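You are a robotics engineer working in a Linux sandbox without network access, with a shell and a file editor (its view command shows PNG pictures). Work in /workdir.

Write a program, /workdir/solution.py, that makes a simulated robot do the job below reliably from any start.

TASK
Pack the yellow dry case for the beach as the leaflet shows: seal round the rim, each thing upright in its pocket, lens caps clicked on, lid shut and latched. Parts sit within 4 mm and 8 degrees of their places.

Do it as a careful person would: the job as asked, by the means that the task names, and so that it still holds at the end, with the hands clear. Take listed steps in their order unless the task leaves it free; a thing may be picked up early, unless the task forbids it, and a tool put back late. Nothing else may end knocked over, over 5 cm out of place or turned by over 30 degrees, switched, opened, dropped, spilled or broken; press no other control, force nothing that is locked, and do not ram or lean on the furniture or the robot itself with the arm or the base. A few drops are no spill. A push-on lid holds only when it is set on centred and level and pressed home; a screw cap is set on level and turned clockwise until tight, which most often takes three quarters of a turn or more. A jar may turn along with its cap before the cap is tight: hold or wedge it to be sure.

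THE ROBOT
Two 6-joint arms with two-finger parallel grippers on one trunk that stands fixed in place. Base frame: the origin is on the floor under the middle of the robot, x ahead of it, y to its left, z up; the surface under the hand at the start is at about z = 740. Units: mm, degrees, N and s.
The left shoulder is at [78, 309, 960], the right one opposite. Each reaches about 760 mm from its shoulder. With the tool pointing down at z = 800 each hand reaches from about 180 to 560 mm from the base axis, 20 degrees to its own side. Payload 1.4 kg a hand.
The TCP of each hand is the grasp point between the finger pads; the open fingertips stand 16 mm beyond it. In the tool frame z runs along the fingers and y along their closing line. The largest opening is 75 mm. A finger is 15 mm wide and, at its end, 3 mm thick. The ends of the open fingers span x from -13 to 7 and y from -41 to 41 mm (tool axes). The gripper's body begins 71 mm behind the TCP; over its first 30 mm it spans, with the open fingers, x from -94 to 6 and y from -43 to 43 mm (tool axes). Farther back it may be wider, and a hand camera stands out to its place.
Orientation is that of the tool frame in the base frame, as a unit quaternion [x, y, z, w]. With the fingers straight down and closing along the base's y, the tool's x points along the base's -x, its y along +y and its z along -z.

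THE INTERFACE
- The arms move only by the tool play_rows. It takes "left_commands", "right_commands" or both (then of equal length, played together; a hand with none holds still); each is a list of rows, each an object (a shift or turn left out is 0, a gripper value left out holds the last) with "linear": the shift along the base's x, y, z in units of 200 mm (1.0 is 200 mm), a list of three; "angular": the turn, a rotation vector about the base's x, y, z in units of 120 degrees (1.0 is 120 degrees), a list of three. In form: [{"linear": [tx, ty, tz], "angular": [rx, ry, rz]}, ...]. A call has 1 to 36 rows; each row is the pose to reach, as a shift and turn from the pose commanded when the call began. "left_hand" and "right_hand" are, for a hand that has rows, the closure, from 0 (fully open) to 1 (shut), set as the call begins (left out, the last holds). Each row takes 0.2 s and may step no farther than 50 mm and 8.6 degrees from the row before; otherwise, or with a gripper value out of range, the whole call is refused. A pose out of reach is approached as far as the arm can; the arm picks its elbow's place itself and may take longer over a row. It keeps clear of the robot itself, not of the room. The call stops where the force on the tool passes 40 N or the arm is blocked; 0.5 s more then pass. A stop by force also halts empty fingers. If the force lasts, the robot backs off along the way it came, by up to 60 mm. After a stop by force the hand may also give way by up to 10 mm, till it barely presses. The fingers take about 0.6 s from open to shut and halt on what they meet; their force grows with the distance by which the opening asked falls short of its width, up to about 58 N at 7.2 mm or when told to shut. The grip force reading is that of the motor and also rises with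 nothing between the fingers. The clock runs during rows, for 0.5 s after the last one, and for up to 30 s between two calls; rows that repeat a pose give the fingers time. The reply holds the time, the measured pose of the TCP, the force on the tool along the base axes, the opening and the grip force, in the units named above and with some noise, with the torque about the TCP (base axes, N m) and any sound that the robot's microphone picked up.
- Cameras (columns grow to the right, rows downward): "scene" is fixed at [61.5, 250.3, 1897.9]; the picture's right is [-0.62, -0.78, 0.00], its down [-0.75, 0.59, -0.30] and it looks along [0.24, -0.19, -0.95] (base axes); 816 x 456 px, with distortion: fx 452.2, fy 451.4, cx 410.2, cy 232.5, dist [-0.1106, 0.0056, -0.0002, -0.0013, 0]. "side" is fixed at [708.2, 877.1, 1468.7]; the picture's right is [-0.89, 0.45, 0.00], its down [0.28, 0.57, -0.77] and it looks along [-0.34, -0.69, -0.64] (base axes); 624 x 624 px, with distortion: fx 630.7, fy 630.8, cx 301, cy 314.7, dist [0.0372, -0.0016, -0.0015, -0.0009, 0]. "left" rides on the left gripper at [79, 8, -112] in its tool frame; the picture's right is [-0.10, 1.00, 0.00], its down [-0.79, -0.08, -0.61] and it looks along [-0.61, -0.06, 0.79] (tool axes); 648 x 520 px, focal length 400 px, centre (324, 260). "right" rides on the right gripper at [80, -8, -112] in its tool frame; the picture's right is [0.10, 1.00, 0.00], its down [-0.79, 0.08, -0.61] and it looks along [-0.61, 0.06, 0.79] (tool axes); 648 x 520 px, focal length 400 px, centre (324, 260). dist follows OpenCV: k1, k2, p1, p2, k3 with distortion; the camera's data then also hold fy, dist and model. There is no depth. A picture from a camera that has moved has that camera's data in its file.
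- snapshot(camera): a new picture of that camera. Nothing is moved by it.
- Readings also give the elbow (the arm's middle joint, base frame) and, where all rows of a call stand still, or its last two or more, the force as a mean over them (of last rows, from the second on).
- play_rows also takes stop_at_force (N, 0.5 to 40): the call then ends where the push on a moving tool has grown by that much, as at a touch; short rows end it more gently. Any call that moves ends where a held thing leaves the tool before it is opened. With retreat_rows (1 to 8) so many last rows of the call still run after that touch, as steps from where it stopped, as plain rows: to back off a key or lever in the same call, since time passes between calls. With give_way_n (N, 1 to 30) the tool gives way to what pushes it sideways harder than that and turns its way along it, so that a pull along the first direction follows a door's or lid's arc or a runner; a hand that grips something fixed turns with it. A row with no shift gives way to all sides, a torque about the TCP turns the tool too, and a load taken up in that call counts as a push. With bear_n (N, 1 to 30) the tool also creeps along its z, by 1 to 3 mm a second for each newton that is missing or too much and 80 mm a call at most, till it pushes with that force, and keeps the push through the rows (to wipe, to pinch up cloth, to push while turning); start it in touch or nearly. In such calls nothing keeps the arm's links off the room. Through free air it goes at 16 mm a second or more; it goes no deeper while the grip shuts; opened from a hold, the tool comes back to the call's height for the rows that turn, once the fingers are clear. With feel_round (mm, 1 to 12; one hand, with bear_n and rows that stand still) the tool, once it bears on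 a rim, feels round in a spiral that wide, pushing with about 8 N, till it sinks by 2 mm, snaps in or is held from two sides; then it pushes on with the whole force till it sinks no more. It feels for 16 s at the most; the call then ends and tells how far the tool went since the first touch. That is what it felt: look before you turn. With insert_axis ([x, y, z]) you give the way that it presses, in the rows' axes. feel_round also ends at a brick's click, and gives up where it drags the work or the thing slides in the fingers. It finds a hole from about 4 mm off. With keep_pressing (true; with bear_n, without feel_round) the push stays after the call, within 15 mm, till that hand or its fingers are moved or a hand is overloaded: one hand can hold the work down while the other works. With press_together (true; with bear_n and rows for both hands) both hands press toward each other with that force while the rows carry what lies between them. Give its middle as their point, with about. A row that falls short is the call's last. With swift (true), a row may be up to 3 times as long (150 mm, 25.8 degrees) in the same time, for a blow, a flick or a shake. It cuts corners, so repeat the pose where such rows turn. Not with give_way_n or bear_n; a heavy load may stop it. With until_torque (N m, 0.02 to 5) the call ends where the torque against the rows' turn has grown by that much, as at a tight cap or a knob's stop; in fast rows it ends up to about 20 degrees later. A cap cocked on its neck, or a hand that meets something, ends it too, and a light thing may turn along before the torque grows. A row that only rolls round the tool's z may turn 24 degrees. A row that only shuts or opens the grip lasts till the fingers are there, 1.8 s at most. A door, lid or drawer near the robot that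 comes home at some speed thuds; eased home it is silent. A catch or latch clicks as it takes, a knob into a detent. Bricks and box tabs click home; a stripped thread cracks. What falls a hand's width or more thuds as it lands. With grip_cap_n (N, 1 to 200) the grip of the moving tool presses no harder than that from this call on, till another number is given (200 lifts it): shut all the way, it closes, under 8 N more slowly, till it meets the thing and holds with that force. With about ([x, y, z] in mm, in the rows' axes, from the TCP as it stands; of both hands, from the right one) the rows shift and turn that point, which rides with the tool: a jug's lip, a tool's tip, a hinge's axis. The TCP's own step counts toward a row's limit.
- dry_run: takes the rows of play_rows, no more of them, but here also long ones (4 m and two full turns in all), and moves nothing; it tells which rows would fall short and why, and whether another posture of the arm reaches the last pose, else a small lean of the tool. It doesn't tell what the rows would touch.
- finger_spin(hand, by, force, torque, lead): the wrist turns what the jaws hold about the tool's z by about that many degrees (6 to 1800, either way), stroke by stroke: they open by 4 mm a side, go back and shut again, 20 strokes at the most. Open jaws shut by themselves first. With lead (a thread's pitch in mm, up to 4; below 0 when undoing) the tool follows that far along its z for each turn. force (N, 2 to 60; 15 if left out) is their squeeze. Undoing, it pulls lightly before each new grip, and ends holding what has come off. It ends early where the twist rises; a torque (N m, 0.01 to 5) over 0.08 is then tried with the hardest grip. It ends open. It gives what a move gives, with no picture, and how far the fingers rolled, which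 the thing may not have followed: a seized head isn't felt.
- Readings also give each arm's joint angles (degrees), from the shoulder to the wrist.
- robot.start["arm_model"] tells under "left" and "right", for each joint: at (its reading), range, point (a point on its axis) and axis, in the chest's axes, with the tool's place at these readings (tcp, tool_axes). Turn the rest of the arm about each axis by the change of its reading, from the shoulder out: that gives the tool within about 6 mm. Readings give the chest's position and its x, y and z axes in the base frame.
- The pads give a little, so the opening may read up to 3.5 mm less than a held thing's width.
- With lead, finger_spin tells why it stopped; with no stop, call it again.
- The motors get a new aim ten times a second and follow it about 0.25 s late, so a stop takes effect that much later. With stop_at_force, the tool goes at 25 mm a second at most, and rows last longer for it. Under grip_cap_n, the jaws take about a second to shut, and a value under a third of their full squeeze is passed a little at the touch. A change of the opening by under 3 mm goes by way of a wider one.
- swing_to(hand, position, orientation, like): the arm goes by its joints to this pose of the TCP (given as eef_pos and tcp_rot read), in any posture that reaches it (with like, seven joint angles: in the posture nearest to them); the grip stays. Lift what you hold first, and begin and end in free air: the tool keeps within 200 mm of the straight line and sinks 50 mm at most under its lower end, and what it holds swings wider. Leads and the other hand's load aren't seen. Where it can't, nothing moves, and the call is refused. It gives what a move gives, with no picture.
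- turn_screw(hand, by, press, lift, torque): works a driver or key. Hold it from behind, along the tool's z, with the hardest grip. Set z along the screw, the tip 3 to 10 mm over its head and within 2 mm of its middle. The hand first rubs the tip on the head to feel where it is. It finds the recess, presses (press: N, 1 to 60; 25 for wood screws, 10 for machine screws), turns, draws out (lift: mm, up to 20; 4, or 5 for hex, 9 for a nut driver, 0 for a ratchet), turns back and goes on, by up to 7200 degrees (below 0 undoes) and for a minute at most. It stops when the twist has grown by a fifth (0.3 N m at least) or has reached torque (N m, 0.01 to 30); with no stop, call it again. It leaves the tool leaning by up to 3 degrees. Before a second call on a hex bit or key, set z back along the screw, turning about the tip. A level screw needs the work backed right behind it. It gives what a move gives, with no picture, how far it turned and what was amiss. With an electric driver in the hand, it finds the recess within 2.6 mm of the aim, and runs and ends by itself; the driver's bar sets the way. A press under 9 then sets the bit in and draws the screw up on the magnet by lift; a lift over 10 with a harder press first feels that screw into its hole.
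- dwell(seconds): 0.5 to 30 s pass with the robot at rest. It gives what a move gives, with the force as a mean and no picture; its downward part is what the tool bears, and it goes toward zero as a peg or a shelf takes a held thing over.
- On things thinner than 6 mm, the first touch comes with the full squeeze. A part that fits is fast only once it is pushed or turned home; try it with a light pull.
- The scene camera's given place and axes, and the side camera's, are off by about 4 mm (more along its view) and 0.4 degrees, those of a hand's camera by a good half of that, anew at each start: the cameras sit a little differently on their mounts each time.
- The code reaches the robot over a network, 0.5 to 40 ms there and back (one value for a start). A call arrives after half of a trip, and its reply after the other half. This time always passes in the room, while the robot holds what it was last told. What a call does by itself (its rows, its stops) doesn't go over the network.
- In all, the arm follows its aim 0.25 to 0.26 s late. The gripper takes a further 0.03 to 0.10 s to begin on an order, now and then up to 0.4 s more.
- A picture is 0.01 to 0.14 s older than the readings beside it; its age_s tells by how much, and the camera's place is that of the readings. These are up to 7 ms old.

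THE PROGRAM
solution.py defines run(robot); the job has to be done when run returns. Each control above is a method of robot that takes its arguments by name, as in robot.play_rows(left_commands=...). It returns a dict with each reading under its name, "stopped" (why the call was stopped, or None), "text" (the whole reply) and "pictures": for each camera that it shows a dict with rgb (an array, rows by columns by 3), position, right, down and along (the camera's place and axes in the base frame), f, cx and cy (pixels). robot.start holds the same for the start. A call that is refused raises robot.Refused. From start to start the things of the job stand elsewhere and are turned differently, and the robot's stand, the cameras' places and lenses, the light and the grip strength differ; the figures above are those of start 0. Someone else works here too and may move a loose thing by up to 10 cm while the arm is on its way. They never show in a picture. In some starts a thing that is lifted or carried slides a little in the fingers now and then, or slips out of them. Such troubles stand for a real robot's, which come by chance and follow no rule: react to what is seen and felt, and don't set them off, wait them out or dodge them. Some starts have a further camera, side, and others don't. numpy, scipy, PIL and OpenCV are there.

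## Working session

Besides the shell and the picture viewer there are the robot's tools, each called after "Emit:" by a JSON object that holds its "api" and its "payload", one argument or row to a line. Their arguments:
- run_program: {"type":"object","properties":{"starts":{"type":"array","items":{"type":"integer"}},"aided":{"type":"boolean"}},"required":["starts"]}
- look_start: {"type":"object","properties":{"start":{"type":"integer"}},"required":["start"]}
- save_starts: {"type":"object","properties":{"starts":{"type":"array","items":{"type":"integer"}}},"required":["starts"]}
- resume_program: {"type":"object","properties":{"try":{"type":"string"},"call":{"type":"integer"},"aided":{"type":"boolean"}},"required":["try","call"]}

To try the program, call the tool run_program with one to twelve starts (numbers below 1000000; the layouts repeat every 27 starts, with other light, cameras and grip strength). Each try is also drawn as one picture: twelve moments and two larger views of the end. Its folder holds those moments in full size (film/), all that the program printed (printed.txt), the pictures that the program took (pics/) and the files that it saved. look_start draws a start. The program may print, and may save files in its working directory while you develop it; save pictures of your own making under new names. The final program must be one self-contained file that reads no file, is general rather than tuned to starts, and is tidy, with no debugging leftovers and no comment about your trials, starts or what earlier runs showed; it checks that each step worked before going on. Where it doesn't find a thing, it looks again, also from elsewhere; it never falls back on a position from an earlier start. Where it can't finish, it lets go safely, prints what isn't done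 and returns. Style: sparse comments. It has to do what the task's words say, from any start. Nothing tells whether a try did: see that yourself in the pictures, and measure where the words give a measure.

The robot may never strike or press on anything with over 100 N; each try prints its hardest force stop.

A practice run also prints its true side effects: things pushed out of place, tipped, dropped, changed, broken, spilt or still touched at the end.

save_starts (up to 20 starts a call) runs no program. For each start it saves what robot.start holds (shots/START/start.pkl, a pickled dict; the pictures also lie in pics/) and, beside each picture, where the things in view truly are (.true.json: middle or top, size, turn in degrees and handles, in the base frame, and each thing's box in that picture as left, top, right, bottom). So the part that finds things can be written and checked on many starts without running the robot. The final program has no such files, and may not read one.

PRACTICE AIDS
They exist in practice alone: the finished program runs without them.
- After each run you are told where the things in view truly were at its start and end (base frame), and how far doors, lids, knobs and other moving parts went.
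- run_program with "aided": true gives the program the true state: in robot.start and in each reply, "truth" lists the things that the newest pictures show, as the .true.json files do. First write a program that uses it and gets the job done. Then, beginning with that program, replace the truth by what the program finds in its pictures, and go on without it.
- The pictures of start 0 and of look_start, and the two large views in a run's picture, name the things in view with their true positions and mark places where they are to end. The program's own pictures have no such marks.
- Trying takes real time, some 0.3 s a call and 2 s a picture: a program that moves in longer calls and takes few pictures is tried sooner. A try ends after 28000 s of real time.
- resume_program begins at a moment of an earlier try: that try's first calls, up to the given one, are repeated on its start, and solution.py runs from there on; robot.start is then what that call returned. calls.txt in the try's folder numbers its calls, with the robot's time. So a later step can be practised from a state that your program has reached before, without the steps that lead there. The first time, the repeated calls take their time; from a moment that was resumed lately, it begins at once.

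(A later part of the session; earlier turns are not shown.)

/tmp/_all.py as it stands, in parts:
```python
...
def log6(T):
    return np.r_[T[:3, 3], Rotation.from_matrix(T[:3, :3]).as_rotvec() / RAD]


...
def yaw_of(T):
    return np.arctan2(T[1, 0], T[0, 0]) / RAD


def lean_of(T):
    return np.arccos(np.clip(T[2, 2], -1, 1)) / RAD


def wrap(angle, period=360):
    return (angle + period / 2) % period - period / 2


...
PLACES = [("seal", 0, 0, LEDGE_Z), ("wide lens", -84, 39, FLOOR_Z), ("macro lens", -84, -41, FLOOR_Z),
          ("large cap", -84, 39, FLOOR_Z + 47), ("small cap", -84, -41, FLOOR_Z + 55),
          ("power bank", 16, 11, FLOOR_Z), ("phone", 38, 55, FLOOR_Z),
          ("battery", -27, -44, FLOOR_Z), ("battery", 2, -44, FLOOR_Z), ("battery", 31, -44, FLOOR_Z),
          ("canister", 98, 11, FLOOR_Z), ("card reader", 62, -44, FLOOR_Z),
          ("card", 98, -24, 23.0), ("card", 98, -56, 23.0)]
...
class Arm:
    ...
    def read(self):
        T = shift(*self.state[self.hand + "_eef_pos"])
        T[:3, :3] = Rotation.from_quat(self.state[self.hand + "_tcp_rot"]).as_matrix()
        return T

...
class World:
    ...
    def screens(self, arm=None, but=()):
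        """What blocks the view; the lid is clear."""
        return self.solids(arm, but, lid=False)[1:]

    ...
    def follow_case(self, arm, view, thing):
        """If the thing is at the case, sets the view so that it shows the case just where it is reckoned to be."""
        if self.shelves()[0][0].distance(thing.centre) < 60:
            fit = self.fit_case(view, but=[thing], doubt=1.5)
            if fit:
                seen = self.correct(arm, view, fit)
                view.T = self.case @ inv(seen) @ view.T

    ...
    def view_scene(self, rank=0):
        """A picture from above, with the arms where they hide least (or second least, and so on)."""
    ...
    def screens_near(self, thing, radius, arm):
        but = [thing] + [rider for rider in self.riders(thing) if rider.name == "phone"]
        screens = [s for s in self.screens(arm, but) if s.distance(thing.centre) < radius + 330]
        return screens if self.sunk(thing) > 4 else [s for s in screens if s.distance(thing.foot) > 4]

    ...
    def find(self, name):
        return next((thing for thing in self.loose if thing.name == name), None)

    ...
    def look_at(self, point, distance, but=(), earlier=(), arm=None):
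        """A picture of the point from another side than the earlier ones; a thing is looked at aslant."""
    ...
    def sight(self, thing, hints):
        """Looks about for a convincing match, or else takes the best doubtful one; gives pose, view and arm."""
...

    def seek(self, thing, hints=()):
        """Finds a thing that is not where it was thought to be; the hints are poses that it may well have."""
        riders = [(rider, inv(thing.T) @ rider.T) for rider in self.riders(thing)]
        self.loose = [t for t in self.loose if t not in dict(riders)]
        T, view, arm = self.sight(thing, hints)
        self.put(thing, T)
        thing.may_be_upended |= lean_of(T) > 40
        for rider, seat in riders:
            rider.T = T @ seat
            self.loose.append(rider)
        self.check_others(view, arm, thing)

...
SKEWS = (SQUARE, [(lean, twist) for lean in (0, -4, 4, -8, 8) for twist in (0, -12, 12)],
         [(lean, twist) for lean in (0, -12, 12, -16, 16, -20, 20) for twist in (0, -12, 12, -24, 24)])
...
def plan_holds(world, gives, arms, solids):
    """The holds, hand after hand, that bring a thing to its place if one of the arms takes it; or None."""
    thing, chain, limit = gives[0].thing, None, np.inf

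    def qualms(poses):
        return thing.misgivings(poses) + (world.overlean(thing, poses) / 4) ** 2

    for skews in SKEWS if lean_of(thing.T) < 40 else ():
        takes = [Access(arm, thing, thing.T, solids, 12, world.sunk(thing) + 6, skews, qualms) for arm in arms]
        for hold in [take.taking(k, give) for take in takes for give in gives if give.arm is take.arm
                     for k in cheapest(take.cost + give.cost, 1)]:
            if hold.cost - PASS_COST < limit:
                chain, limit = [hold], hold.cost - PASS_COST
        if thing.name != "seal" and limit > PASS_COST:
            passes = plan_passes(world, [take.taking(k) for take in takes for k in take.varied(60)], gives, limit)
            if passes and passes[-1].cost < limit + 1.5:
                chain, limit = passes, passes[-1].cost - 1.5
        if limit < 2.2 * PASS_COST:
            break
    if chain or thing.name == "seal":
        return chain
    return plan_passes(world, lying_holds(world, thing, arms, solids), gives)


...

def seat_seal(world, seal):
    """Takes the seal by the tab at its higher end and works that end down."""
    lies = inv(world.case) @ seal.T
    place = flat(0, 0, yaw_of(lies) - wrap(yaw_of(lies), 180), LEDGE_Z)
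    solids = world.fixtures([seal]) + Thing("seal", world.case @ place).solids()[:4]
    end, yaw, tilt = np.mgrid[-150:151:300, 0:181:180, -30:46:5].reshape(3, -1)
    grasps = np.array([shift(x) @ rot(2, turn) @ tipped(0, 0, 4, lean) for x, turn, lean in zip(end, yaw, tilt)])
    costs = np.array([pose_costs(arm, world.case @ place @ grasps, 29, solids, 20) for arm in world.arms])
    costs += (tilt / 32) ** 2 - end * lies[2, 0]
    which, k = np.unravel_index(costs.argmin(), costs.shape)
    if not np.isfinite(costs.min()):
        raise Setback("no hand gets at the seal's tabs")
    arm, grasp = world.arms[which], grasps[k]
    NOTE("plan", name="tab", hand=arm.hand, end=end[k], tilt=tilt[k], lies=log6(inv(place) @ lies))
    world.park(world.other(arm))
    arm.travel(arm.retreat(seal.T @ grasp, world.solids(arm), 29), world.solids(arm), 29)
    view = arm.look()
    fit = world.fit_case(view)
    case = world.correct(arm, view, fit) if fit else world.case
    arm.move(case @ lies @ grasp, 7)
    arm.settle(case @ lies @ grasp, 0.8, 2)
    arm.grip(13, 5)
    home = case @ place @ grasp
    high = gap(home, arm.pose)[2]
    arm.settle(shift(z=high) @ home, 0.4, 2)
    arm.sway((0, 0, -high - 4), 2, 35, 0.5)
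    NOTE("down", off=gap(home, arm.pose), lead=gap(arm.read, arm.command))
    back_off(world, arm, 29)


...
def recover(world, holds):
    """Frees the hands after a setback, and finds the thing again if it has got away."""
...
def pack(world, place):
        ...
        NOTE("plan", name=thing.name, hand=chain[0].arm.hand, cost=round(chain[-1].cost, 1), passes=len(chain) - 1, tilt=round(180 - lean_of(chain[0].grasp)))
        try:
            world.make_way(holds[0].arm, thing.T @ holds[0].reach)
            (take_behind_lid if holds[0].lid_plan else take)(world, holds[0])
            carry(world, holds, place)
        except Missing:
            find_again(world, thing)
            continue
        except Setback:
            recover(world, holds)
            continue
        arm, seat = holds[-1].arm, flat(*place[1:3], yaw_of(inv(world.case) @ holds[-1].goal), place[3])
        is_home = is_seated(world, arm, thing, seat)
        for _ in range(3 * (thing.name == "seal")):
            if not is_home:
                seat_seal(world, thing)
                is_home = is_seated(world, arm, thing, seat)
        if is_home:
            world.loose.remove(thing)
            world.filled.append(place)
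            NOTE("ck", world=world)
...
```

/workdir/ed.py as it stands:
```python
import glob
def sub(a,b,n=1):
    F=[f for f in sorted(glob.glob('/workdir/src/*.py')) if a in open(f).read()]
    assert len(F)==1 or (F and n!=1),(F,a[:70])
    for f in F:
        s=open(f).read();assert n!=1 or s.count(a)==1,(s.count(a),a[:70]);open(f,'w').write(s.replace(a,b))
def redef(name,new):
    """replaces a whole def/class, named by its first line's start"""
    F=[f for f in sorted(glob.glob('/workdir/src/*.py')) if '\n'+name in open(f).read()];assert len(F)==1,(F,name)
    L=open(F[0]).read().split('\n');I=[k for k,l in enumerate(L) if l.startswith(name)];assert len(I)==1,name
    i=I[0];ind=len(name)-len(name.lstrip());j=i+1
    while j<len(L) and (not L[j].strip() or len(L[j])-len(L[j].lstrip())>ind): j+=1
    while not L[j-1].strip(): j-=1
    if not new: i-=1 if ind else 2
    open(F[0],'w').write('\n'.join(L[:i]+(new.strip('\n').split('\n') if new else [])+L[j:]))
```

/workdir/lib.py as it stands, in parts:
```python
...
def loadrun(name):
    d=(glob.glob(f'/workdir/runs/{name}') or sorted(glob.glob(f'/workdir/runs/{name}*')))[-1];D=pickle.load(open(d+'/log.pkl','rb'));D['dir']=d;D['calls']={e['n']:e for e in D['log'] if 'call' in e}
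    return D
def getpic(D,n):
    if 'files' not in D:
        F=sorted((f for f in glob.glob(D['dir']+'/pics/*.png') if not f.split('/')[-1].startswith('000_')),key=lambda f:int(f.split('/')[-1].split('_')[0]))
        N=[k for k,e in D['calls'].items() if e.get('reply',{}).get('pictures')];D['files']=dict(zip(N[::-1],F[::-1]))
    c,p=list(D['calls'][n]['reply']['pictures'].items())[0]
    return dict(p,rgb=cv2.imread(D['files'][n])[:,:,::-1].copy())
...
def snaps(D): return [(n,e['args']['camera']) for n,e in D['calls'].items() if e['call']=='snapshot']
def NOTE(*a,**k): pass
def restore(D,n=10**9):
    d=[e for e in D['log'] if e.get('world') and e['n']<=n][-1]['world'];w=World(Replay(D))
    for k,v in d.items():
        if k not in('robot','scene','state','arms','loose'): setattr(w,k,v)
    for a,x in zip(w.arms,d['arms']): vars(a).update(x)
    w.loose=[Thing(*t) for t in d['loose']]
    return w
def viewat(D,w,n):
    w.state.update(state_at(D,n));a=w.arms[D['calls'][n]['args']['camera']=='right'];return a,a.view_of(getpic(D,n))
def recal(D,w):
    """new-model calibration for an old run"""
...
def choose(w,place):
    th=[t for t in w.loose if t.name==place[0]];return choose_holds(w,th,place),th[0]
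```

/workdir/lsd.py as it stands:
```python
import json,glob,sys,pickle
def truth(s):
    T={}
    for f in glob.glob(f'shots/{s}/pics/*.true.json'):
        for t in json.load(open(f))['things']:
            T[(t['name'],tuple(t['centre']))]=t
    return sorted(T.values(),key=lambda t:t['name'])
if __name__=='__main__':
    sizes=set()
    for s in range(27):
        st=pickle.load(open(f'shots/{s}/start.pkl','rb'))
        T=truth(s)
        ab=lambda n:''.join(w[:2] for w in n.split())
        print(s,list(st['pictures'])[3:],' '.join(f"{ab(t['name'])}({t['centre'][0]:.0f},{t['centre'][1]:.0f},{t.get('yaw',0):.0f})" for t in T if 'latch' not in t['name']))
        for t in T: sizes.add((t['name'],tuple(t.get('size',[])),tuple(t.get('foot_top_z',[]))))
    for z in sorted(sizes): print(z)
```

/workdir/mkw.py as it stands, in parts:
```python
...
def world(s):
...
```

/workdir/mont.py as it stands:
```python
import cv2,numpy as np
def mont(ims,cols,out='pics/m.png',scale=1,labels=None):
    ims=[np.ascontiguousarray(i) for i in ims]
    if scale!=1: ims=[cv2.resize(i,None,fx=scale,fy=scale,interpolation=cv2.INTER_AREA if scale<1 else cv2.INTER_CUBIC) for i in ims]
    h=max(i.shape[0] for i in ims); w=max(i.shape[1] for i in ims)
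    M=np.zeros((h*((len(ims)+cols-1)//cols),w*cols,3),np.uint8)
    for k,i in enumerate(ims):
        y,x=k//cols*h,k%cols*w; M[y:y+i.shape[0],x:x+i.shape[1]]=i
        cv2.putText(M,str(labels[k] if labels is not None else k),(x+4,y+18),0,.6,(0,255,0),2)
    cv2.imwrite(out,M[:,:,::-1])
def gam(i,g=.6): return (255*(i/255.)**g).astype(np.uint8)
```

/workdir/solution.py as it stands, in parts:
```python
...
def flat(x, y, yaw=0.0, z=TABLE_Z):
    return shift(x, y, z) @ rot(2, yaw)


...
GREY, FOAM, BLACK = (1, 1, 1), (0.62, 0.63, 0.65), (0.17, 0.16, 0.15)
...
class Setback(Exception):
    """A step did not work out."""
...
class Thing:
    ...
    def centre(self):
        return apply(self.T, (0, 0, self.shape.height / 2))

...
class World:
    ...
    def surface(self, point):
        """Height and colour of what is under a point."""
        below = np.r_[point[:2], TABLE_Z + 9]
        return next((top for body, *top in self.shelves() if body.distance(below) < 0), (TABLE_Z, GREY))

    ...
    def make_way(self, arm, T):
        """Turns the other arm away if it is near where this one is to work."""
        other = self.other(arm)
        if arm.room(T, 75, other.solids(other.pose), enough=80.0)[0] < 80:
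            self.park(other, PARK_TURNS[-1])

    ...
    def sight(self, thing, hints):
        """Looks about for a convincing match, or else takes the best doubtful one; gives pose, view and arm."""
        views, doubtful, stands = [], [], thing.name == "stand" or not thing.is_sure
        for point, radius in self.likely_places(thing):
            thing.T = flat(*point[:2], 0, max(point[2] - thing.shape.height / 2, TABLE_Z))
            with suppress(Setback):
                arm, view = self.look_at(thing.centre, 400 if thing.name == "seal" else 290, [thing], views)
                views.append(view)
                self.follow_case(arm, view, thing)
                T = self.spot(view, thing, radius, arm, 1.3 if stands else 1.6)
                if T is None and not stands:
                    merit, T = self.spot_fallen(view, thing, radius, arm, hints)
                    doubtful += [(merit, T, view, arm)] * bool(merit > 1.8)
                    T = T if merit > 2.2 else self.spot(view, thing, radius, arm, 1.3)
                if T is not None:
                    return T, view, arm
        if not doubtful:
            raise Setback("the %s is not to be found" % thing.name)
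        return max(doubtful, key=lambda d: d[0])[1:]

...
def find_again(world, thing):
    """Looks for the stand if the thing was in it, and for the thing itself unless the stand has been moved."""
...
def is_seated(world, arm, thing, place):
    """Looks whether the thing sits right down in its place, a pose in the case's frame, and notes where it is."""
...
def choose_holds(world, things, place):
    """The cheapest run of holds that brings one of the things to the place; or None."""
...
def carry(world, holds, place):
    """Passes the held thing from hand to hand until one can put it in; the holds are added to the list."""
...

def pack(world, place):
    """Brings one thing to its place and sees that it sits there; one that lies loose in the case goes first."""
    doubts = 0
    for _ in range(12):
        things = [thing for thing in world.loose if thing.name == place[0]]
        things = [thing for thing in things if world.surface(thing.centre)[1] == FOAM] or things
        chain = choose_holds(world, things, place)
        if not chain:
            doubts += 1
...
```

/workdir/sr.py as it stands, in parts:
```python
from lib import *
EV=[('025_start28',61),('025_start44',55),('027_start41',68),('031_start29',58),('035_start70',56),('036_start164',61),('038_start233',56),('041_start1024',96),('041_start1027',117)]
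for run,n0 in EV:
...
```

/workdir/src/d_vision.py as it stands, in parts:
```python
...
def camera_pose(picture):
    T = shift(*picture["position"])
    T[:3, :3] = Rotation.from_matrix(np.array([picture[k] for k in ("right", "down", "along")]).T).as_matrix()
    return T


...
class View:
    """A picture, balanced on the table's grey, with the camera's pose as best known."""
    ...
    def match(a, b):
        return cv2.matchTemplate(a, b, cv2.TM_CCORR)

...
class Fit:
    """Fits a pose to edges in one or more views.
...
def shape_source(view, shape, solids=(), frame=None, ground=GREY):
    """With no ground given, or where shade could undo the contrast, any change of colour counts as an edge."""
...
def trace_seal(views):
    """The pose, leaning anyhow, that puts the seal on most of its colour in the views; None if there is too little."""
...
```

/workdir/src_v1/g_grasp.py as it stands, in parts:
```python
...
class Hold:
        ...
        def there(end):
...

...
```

```bash
cd /workdir && python3 - <<'E'
exec(open('ed.py').read())
sub('''    def seek(self, thing, hints=()):''','''    def sight_seal(self, seal):
        """The same for the seal, which is traced by its colour; None if that fails."""
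        views = [self.view_scene()]
        T = trace_seal(views)
        with suppress(Setback):
            while T is not None and len(views) < 3:
                seal.T = T
                arm, view = self.look_at(seal.centre, 420, [seal], views[1:])
                self.follow_case(arm, view, seal)
                views.append(view)
                T = trace_seal(views)
                source = shape_source(view, seal.shape, self.screens(arm, [seal]), ground=None)
                fit = Fit([source], T, (3, 3, 6, 2, 2, 1))
                NOTE("traced", at=fit.T[:3, 3], lean=round(lean_of(fit.T)), fit=fit)
                if fit.quality > 0.6 and fit.count > 100:
                    bedded = self.bedded("seal", fit.T, 9)
                    return fit.T if bedded is None else bedded, view, arm
        return None

    def seek(self, thing, hints=()):''')
sub('''        T, view, arm = self.sight(thing, hints)
''','''        T, view, arm = (thing.name == "seal" and self.sight_seal(thing)) or self.sight(thing, hints)
''')
sub('''    for skews in SKEWS if lean_of(thing.T) < 40 else ():''','''    for skews in SKEWS if lean_of(thing.T) < 40 or thing.name == "seal" else ():''')
sub('''        except Setback:
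            recover(world, holds)
            continue
''','''        except Setback:
            recover(world, holds)
            if thing.name != "seal" or not is_on_rim(world, thing):
                continue
''')
sub('''def seat_seal(world, seal):''','''def is_on_rim(world, seal):
    lies = inv(world.case) @ seal.T
    return norm(lies[:2, 3]) < 12 and abs(wrap(yaw_of(lies), 180)) < 5 and lean_of(lies) < 10


def seat_seal(world, seal):''')
E
cat > sp.py <<'E'
from lib import *
for run,n0 in [('025_start28',61),('041_start1024',96),('041_start1027',117),('031_start29',58)]:
    D=loadrun(run);w=restore(D,n0)
    if len(w.arms[0].errors)!=12: w=recal(D,w)
    S=[(n,c) for n,c in snaps(D) if n>=n0][:6];p=getpic(D,S[0][0])
    views=[View(p,w.scene_error@camera_pose(p))]+[viewat(D,w,n)[1] for n,c in S[1:] if c!='scene'][:1]
    s=w.find('seal');s.T=trace_seal(views);arm=viewat(D,w,S[1][0])[0]
    f=Fit([shape_source(views[1],s.shape,w.screens(arm,[s]),ground=None)],s.T,(3,3,6,2,2,1));s.T=f.T
    t=time.time();c,_=choose(w,PLACES[0]);print(run,f.quality,f.count,w.match(views[1],s,0,w.screens_near(s,0,arm))[0],c and (c[0].arm.hand,c[0].cost,log6(c[0].grasp),bool(c[0].lid_plan)),time.time()-t)
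E
python3 - < sp.py
```

```text
025_start28 0.8292014562013068 111 1.438273185116121 ('left', np.float64(0.6701313360597875), array([-132.9 ,  -28.96,   21.05, -124.72,  124.72,    5.45]), False) 0.37946271896362305
041_start1024 0.9497646942303644 236 1.4913633251393508 ('left', np.float64(1.2323223063474171), array([-132.9 ,  -32.65,   21.96, -113.44,  113.44,   25.15]), False) 0.32925963401794434
041_start1027 0.9432325040170727 248 1.4128089455632216 ('left', np.float64(0.6701313360598536), array([-132.9 ,  -28.96,   21.05, -124.72,  124.72,    5.45]), False) 0.4092264175415039
031_start29 0.8630074631227596 264 1.6808213646575387 ('left', np.float64(7.641630594042148), array([-112.78,   89.8 ,   20.76,    0.  ,  135.  ,    0.  ]), False) 0.2065269947052002
```

```bash
cd /workdir && cat src/e_arm.py
```

```text
# ---------------------------------------------------------------- moving

# An arm's errors: six joint offsets, the give of the three pitch joints (degrees per N m), a shift of its base.
USUAL_ERRORS = np.array([0.2, 0.3, -0.1, 0, 0, 0, 0.02, 0.06, 0.5, 1.4, -0.5, -0.9])
ERROR_SPREAD = [0.6, 0.6, 0.6, 4, 3, 4, 0.02, 0.04, 0.3, 1.5, 1.5, 1.5]
HOME = np.array([0, 0, 90, 90, 0, 0])
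PARK_TURNS = (0, 25, 50)


class Setback(Exception):
    """A step did not work out."""


class Missing(Setback):
    """A thing is not where it was thought to be."""


def sag_torques(q):
    """Rough gravity torques (N m) on the three pitch joints."""
    top, elbow, fore, wrist, tcp = links(np.eye(4), np.r_[0, q[1:]])
    masses = [(1.3, elbow), (0.9, fore), (0.4, wrist @ shift(-50)), (0.9, tcp @ shift(-44, 0, -115))]
    return np.array([sum(0.00981 * mass * (T - joint)[0, 3] for mass, T in masses[k:])
                     for k, joint in enumerate((top, elbow, fore))])


def bias(q, errors):
    """How far the links stand off the motors' angles."""
    return errors[:6] + np.r_[0, errors[6:9] * sag_torques(q), -0.007 * q[4], 0]


class Arm:
    """One arm. Poses going in and out are true ones; the calibrated joint errors are allowed for here."""

    def __init__(self, robot, hand, state):
        self.robot, self.hand, self.state = robot, hand, state
        self.base, self.mount = shift(60, -300 * SIGN[hand], 960), nominal_mount(hand)
        self.errors = USUAL_ERRORS
        self.command = self.read
        self.asked = self.opening
        self.clicks = 0

    @property
    def read(self):
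        T = shift(*self.state[self.hand + "_eef_pos"])
        T[:3, :3] = Rotation.from_quat(self.state[self.hand + "_tcp_rot"]).as_matrix()
        return T

    @property
    def opening(self):
        return self.state[self.hand + "_grip_width"]

    @property
    def pose(self):
        return self.true(self.read)

    def seeming_base(self, errors):
        """The readings are right at the home posture, so the joints' offsets show as a shift of the whole arm."""
        drift = (fk(self.base, HOME + errors[:6]) - fk(self.base, HOME))[:3, 3]
        return shift(*errors[9:] - drift) @ self.base @ rot(1, -0.66)

    def true(self, read, errors=None):
        q, errors = ik(self.base, read), self.errors if errors is None else errors
        return fk(self.seeming_base(errors), q + bias(q, errors))

    def motor_angles(self, q):
        return q - bias(q - bias(q, self.errors), self.errors)

    def aim(self, T):
        q = self.motor_angles(ik(self.seeming_base(self.errors), T))
        q += max(STRAIGHTEST_ELBOW - q[2], 0) * np.array([0, -0.5, 1, -0.5, 0, 0])
        return fk(self.base, np.clip(q, JOINT_LOW + 0.5, JOINT_HIGH - 0.5))

    def slack(self, T):
        q = ik(self.seeming_base(self.errors), T) - bias(HOME, self.errors)
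        q[..., 2] = np.minimum(q[..., 2], ik(self.base, T)[..., 2])
        return slack(q)

    def room(self, T, opening, solids, load=None, enough=25.0):
        return arm_clearance(self.base, ik(self.base, T), opening, solids, load, enough)

    def solids(self, T, width=None):
        top, elbow, _, wrist, tcp = links(self.base, ik(self.base, T))
        return [Solid(top, (-40, -40, -60), (40, 40, 300), margin=8),
                Solid(elbow, (-50, -40, -45), (50, 40, 295), margin=8),
                Solid(wrist, (-95, -38, -75), (30, 38, 35), margin=8), *hand_solids(tcp, width)]

    def park_pose(self, turn=0):
        return self.true(fk(self.base, (-SIGN[self.hand] * turn, -52, 115, 80, 0, 0)))

    def play(self, aims, opening=None, **options):
        """Runs through commanded poses; gives why the robot stopped, if it did."""
        if opening is not None:
            self.asked = float(np.clip(opening, 0, 75))
            options[self.hand + "_hand"] = 1 - self.asked / 75
        for first in range(0, len(aims), 36):
            part = aims[first:first + 36]
            steps = [gap(self.command, T) for T in part]
            rows = [{"linear": (s[:3] / 200).tolist(), "angular": (s[3:] / 120).tolist()} for s in steps]
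            try:
                reply = self.robot.play_rows(**{self.hand + "_commands": rows}, **options)
            except self.robot.Refused as refusal:
                raise Setback("a move of the %s arm was refused: %s" % (self.hand, refusal)) from None
            self.state.update(reply)
            self.command = part[-1]
            self.clicks += any(sound in str(reply.get("heard")) for sound in ("click", "snap"))
            if reply["stopped"] or "out of reach" in reply["text"]:
                self.state.update(self.robot.dwell(seconds=0.6))
                self.command = self.read
                return reply["stopped"] or "out of reach"
        return None

    def line(self, aim, pace, hold=1):
        step = gap(self.command, aim)
        n = int(max(norm(step[:3]) / pace, norm(step[3:]) / min(pace, 6))) + 1
        return [nudged(self.command, step * k / n) for k in range(1, n + 1)] + [aim] * hold

    def move(self, T, pace=15, opening=None, hold=1, **options):
        """Straight to a pose, at so many mm a row."""
        return self.play(self.line(self.aim(T), pace, hold), opening, **options)

    def creep(self, step, pace=3.0, hold=1, **options):
        """Shifts and turns the command as it stands, so that it keeps its lead over the arm."""
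        goal = nudged(self.true(self.command), np.r_[step, np.zeros(6 - len(step))])
        return self.move(goal, pace, hold=hold, **options)

    def sway(self, step, radius, rows, twist=0.0):
        """Creeps by the step while it circles, which lets a part find its way in."""
        start, aims = self.true(self.command), []
        for k in range(1, rows + 1):
            circle = [radius * np.cos(k), radius * np.sin(k), 0, 0, 0, twist * np.sin(0.62 * k)]
            aims.append(self.aim(nudged(start, np.r_[step, np.zeros(6 - len(step))] * k / rows
                                        + np.multiply(circle, min(k / 4, (rows - k) / 5, 1)))))
        return self.play(aims + aims[-1:])

    def relax(self):
        """Takes most of the push out of the arm."""
        self.creep(gap(self.command, self.read) * 0.8, 5, hold=0)

    def settle(self, T, tolerance=0.4, tries=4):
        """Takes up what friction and load leave between the command and the arm."""
        for attempt in range(tries):
            miss = gap(self.pose, T)
            if norm(miss[:3]) < tolerance and norm(miss[3:]) < 0.6 * tolerance:
                break
            lead = gap(self.read, self.command)[:3] + miss[:3]
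            if attempt and norm(lead - (0, 0, 2.5)) > 8:
                break
            self.creep(miss * (0.8 if attempt else 1), 5, hold=4)

    def retreat(self, T, solids, opening, load=None, distance=HOVER):
        """The end of the roomiest straight way out from T."""
        usual = UP - T[:3, 2]
        fan = usual / norm(usual) + list(itertools.product((0, -0.5, 0.5), repeat=3))
        ways = np.vstack([fan / norm(fan, axis=1)[:, None], -T[:3, 2], UP])
        poses = np.array([[shift(*way * distance * part) @ T for part in (0.12, 0.3, 0.6, 1)] for way in ways])
        room = self.room(poses.reshape(-1, 4, 4), opening, solids, load).reshape(-1, 4)
        merit = np.minimum(room, (4, 5, 8, 14)) + 4 * np.minimum(room, 0) + 5 * np.minimum(self.slack(poses), 3)
        return poses[(merit.sum(1) + 8 * ways @ ways[0]).argmax(), -1]

    def grip(self, opening, rows=4, **options):
        return self.play([self.command] * rows, opening, **options)

    def travel(self, T, solids, opening=None, load=None, pace=40):
        self.sync()
        if opening is not None and opening < self.opening - 3:
            self.grip(opening, 2)
        base, width = self.seeming_base(self.errors), self.opening if opening is None else opening
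        way = route(base, ik(base, self.true(self.command)), ik(base, T),
                    lambda q: self.room(fk(base, q), width, solids, load))
        if way is None:
            raise Setback("no clear way for the %s arm" % self.hand)
        steps = np.vstack([joint_steps(base, a, b, pace) for a, b in zip(way, way[1:])] + [way[-1]])
        # Where the links' true angles draw away from the read ones, the links need time to follow.
        apart = np.clip(wrap(ik(self.base, fk(base, steps)) - steps), -30, 30)
        counts = np.minimum(abs(np.diff(apart, axis=0)).max(1) / 0.8, 9).astype(int) + 2
        stopped = self.play([fk(self.base, self.motor_angles(q)) for a, b, count in zip(steps, steps[1:], counts)
                             for q in np.linspace(a, b, count)[1:]], opening)
        if stopped:
            raise Setback("the %s arm was stopped on its way: %s" % (self.hand, stopped))
        self.sync()

    def sync(self):
        """In free air the arm is where it is told to be; a stop may have left the two apart."""
        if norm(gap(self.command, self.read)[:3]) > 5:
            self.command = self.read

    def look(self):
        picture = self.robot.snapshot(camera=self.hand)["pictures"][self.hand]
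        return self.view_of(picture)

    def view_of(self, picture):
        read = camera_pose(picture) @ inv(nominal_mount(self.hand))
        view = View(picture, self.true(read) @ self.mount, self.mount, self.opening)
        view.read = read
        return view

    def fit_mount(self, view):
        """Finds how the camera sits on the hand by where it shows the fingers."""
        fit = Fit([finger_source(view, self.opening)], np.eye(4), (1.4, 1.4, 2.5, 0.2, 0.2, 0.2), self.mount)
        if fit.quality > 0.5:
            self.mount = inv(fit.T) @ self.mount
        return fit.quality > 0.5
```

```bash
cd /workdir && python3 - <<'E'
exec(open('ed.py').read())
redef('def pack(','''
def put_in(world, place):
    """Brings a thing to the place, first one that lies loose in the case; gives the thing if it then sits there."""
    things = [thing for thing in world.loose if thing.name == place[0]]
    things = [thing for thing in things if world.surface(thing.centre)[1] == FOAM] or things
    chain = choose_holds(world, things, place)
    if not chain:
        find_again(world, things[0])
        raise Setback("no hand can bring the %s to its place" % place[0])
    thing, holds = chain[0].thing, chain[:1]
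    world.scene, thing.origin = world.view_scene(), thing.centre[:2]
    NOTE("plan", name=thing.name, hand=chain[0].arm.hand, cost=round(chain[-1].cost, 1), passes=len(chain) - 1, tilt=round(180 - lean_of(chain[0].grasp)))
    try:
        world.make_way(holds[0].arm, thing.T @ holds[0].reach)
        (take_behind_lid if holds[0].lid_plan else take)(world, holds[0])
        carry(world, holds, place)
    except Missing:
        find_again(world, thing)
        return None
    except Setback:
        recover(world, holds)
        if thing.name != "seal" or not is_on_rim(world, thing):
            return None
    arm, seat = holds[-1].arm, flat(*place[1:3], yaw_of(inv(world.case) @ holds[-1].goal), place[3])
    for attempt in range(4 if thing.name == "seal" else 1):
        if attempt:
            seat_seal(world, thing)
        if is_seated(world, arm, thing, seat):
            return thing
    return None


def pack(world, place):
    setbacks = 0
    for _ in range(14):
        try:
            thing = put_in(world, place)
        except Setback:
            setbacks += 1
            if setbacks > 2:
                raise
            continue
        if thing:
            world.loose.remove(thing)
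            world.filled.append(place)
            NOTE("ck", world=world)
            return
    raise Setback("the %s does not stay in its place" % place[0])
''')
sub('''        views, doubtful, stands = [], [], thing.name == "stand" or not thing.is_sure
''','''        was, views, doubtful, stands = thing.T, [], [], thing.name == "stand" or not thing.is_sure
''')
sub('''        if not doubtful:
''','''        if not doubtful:
            thing.T = was
''')
E
cp -r src src_v12; cat dev/rec.py | head -60; sed -i '$d' dev/fault.py && echo 'SEED,NFAULT,WEIGHT=3,2,[9,.5,.5,.5,.5,1,2,.3,.3,.3,.5,.5,1,1]' >> dev/fault.py && cat src/*.py dev/rec.py dev/fault.py > solution.py; cat g.sh
```

```text
import pickle as _pk, time as _tm, traceback as _tb, sys as _sys, copy as _cp
np.set_printoptions(precision=1,suppress=True,linewidth=250)
_NM={'wide lens':'wide lens','macro lens':'macro lens','large lens cap':'large cap','small lens cap':'small cap','orange power bank':'power bank','spare phone':'phone','spare battery':'battery','silica gel canister':'canister','pocket card reader':'card reader','camera card':'card','case seal':'seal','dry case':'case','slotted block':'stand'}
def _tT(t): return flat(*t['centre'][:2],t['yaw'],t['foot_top_z'][0])
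LIMIT=2400
class Rec:
    """records calls"""
    def __init__(s,robot):
        s._r=robot; s.start=robot.start; s.Refused=robot.Refused; s.log=[]; s.t0=_tm.time(); s.n=0; s.out=open('o.txt','w')
    def __getattr__(s,name):
        def f(**k):
            s.n+=1
            if _tm.time()-s.t0>LIMIT: raise RuntimeError('dev time limit')
            try: r=getattr(s._r,name)(**k)
            except s.Refused as e: s.log.append(dict(n=s.n,call=name,args=k,refused=str(e))); print(s.n,'REFUSED',e,file=s.out); raise
            s.log.append(dict(n=s.n,call=name,args=k,reply={a:(b if a!='pictures' else {c:{x:y for x,y in p.items() if x!='rgb'} for c,p in b.items()}) for a,b in r.items()}))
            ex=[x for x in r['text'].split('\n') if not x.startswith(('left_','right_','chest','t:','taken','stops so far','head pan')) and 'joints allow' not in x]
            if ex and name!='snapshot': print(s.n,'TEXT',' | '.join(ex)[:260],file=s.out,flush=True)
            return r
        return f
def NOTE(tag,fit=None,world=None,**k):
    e=dict(n=REC.n,tag=tag,**k);s=' '.join(f'{a}={str(b).replace("np.float64","")}' for a,b in k.items())
    if fit:
        s+=f' q={fit.quality:.2f}/{fit.count}';e['T']=fit.sources[0][1]@fit.T;e['eye']=fit.sources[0][0].T
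        e['marks']=[(x.uv.astype(np.float32),*np.float32(x.measure(3))) for x in fit.sights(fit.step)]
    if world:
        w=_cp.copy(world);w.robot=w.scene=w.state=None
        e['world']=_cp.deepcopy(dict(vars(w),arms=[{a:b for a,b in vars(x).items() if a not in('robot','state')} for x in w.arms],loose=[(t.name,t.T) for t in w.loose]))
    REC.log.append(e);print(REC.n,tag,' '.join(s.split()).replace('[ ','['),file=REC.out,flush=True)
def restore(robot,d):
    w=World(robot)
    for k,v in d.items():
        if k not in('robot','scene','state','arms','loose'): setattr(w,k,v)
    for a,x in zip(w.arms,d['arms']): vars(a).update(x)
    w.loose=[Thing(*t) for t in d['loose']]
    return w
_run=globals().get('run')
def run(robot):
    global REC
    REC=Rec(robot); t=_tm.process_time()
    try: globals().get('main',_run)(REC)
    except Exception: _tb.print_exc(limit=-4,file=_sys.stdout);_tb.print_exc(limit=-4,file=REC.out)
    finally: print(REC.n,'cpu',round(_tm.process_time()-t),file=REC.out,flush=True);_pk.dump(dict(start=robot.start,log=REC.log),open('log.pkl','wb'))
def _sb(s,why): Exception.__init__(s,why); NOTE("SETBACK",why=why)
Setback.__init__=_sb
#!/bin/bash
# g.sh RUN : the unusual lines of each start
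for d in /workdir/runs/$1*; do echo "== $(basename $d)"; awk '
/ plan /{ if(p!="" && ($1-n>33 || odd)) print p" ["$1-n"]" buf; p=$0; n=$1; buf=""; odd=($0~/passes=[1-9]|name=tab/); next}
/SETBACK|SLID|SKIP|moved|elsewhere|REFUSED|Error|latch angle|found/ || (/TEXT/ && !/heard: (snap|click)$/ && !/TEXT head pan[^|]*$/){ if(p=="") print; else {buf=buf"\n    "substr($0,1,130); odd=1}}
/cpu/{print p buf; print}' $d/o.txt | cut -c1-150; done
```

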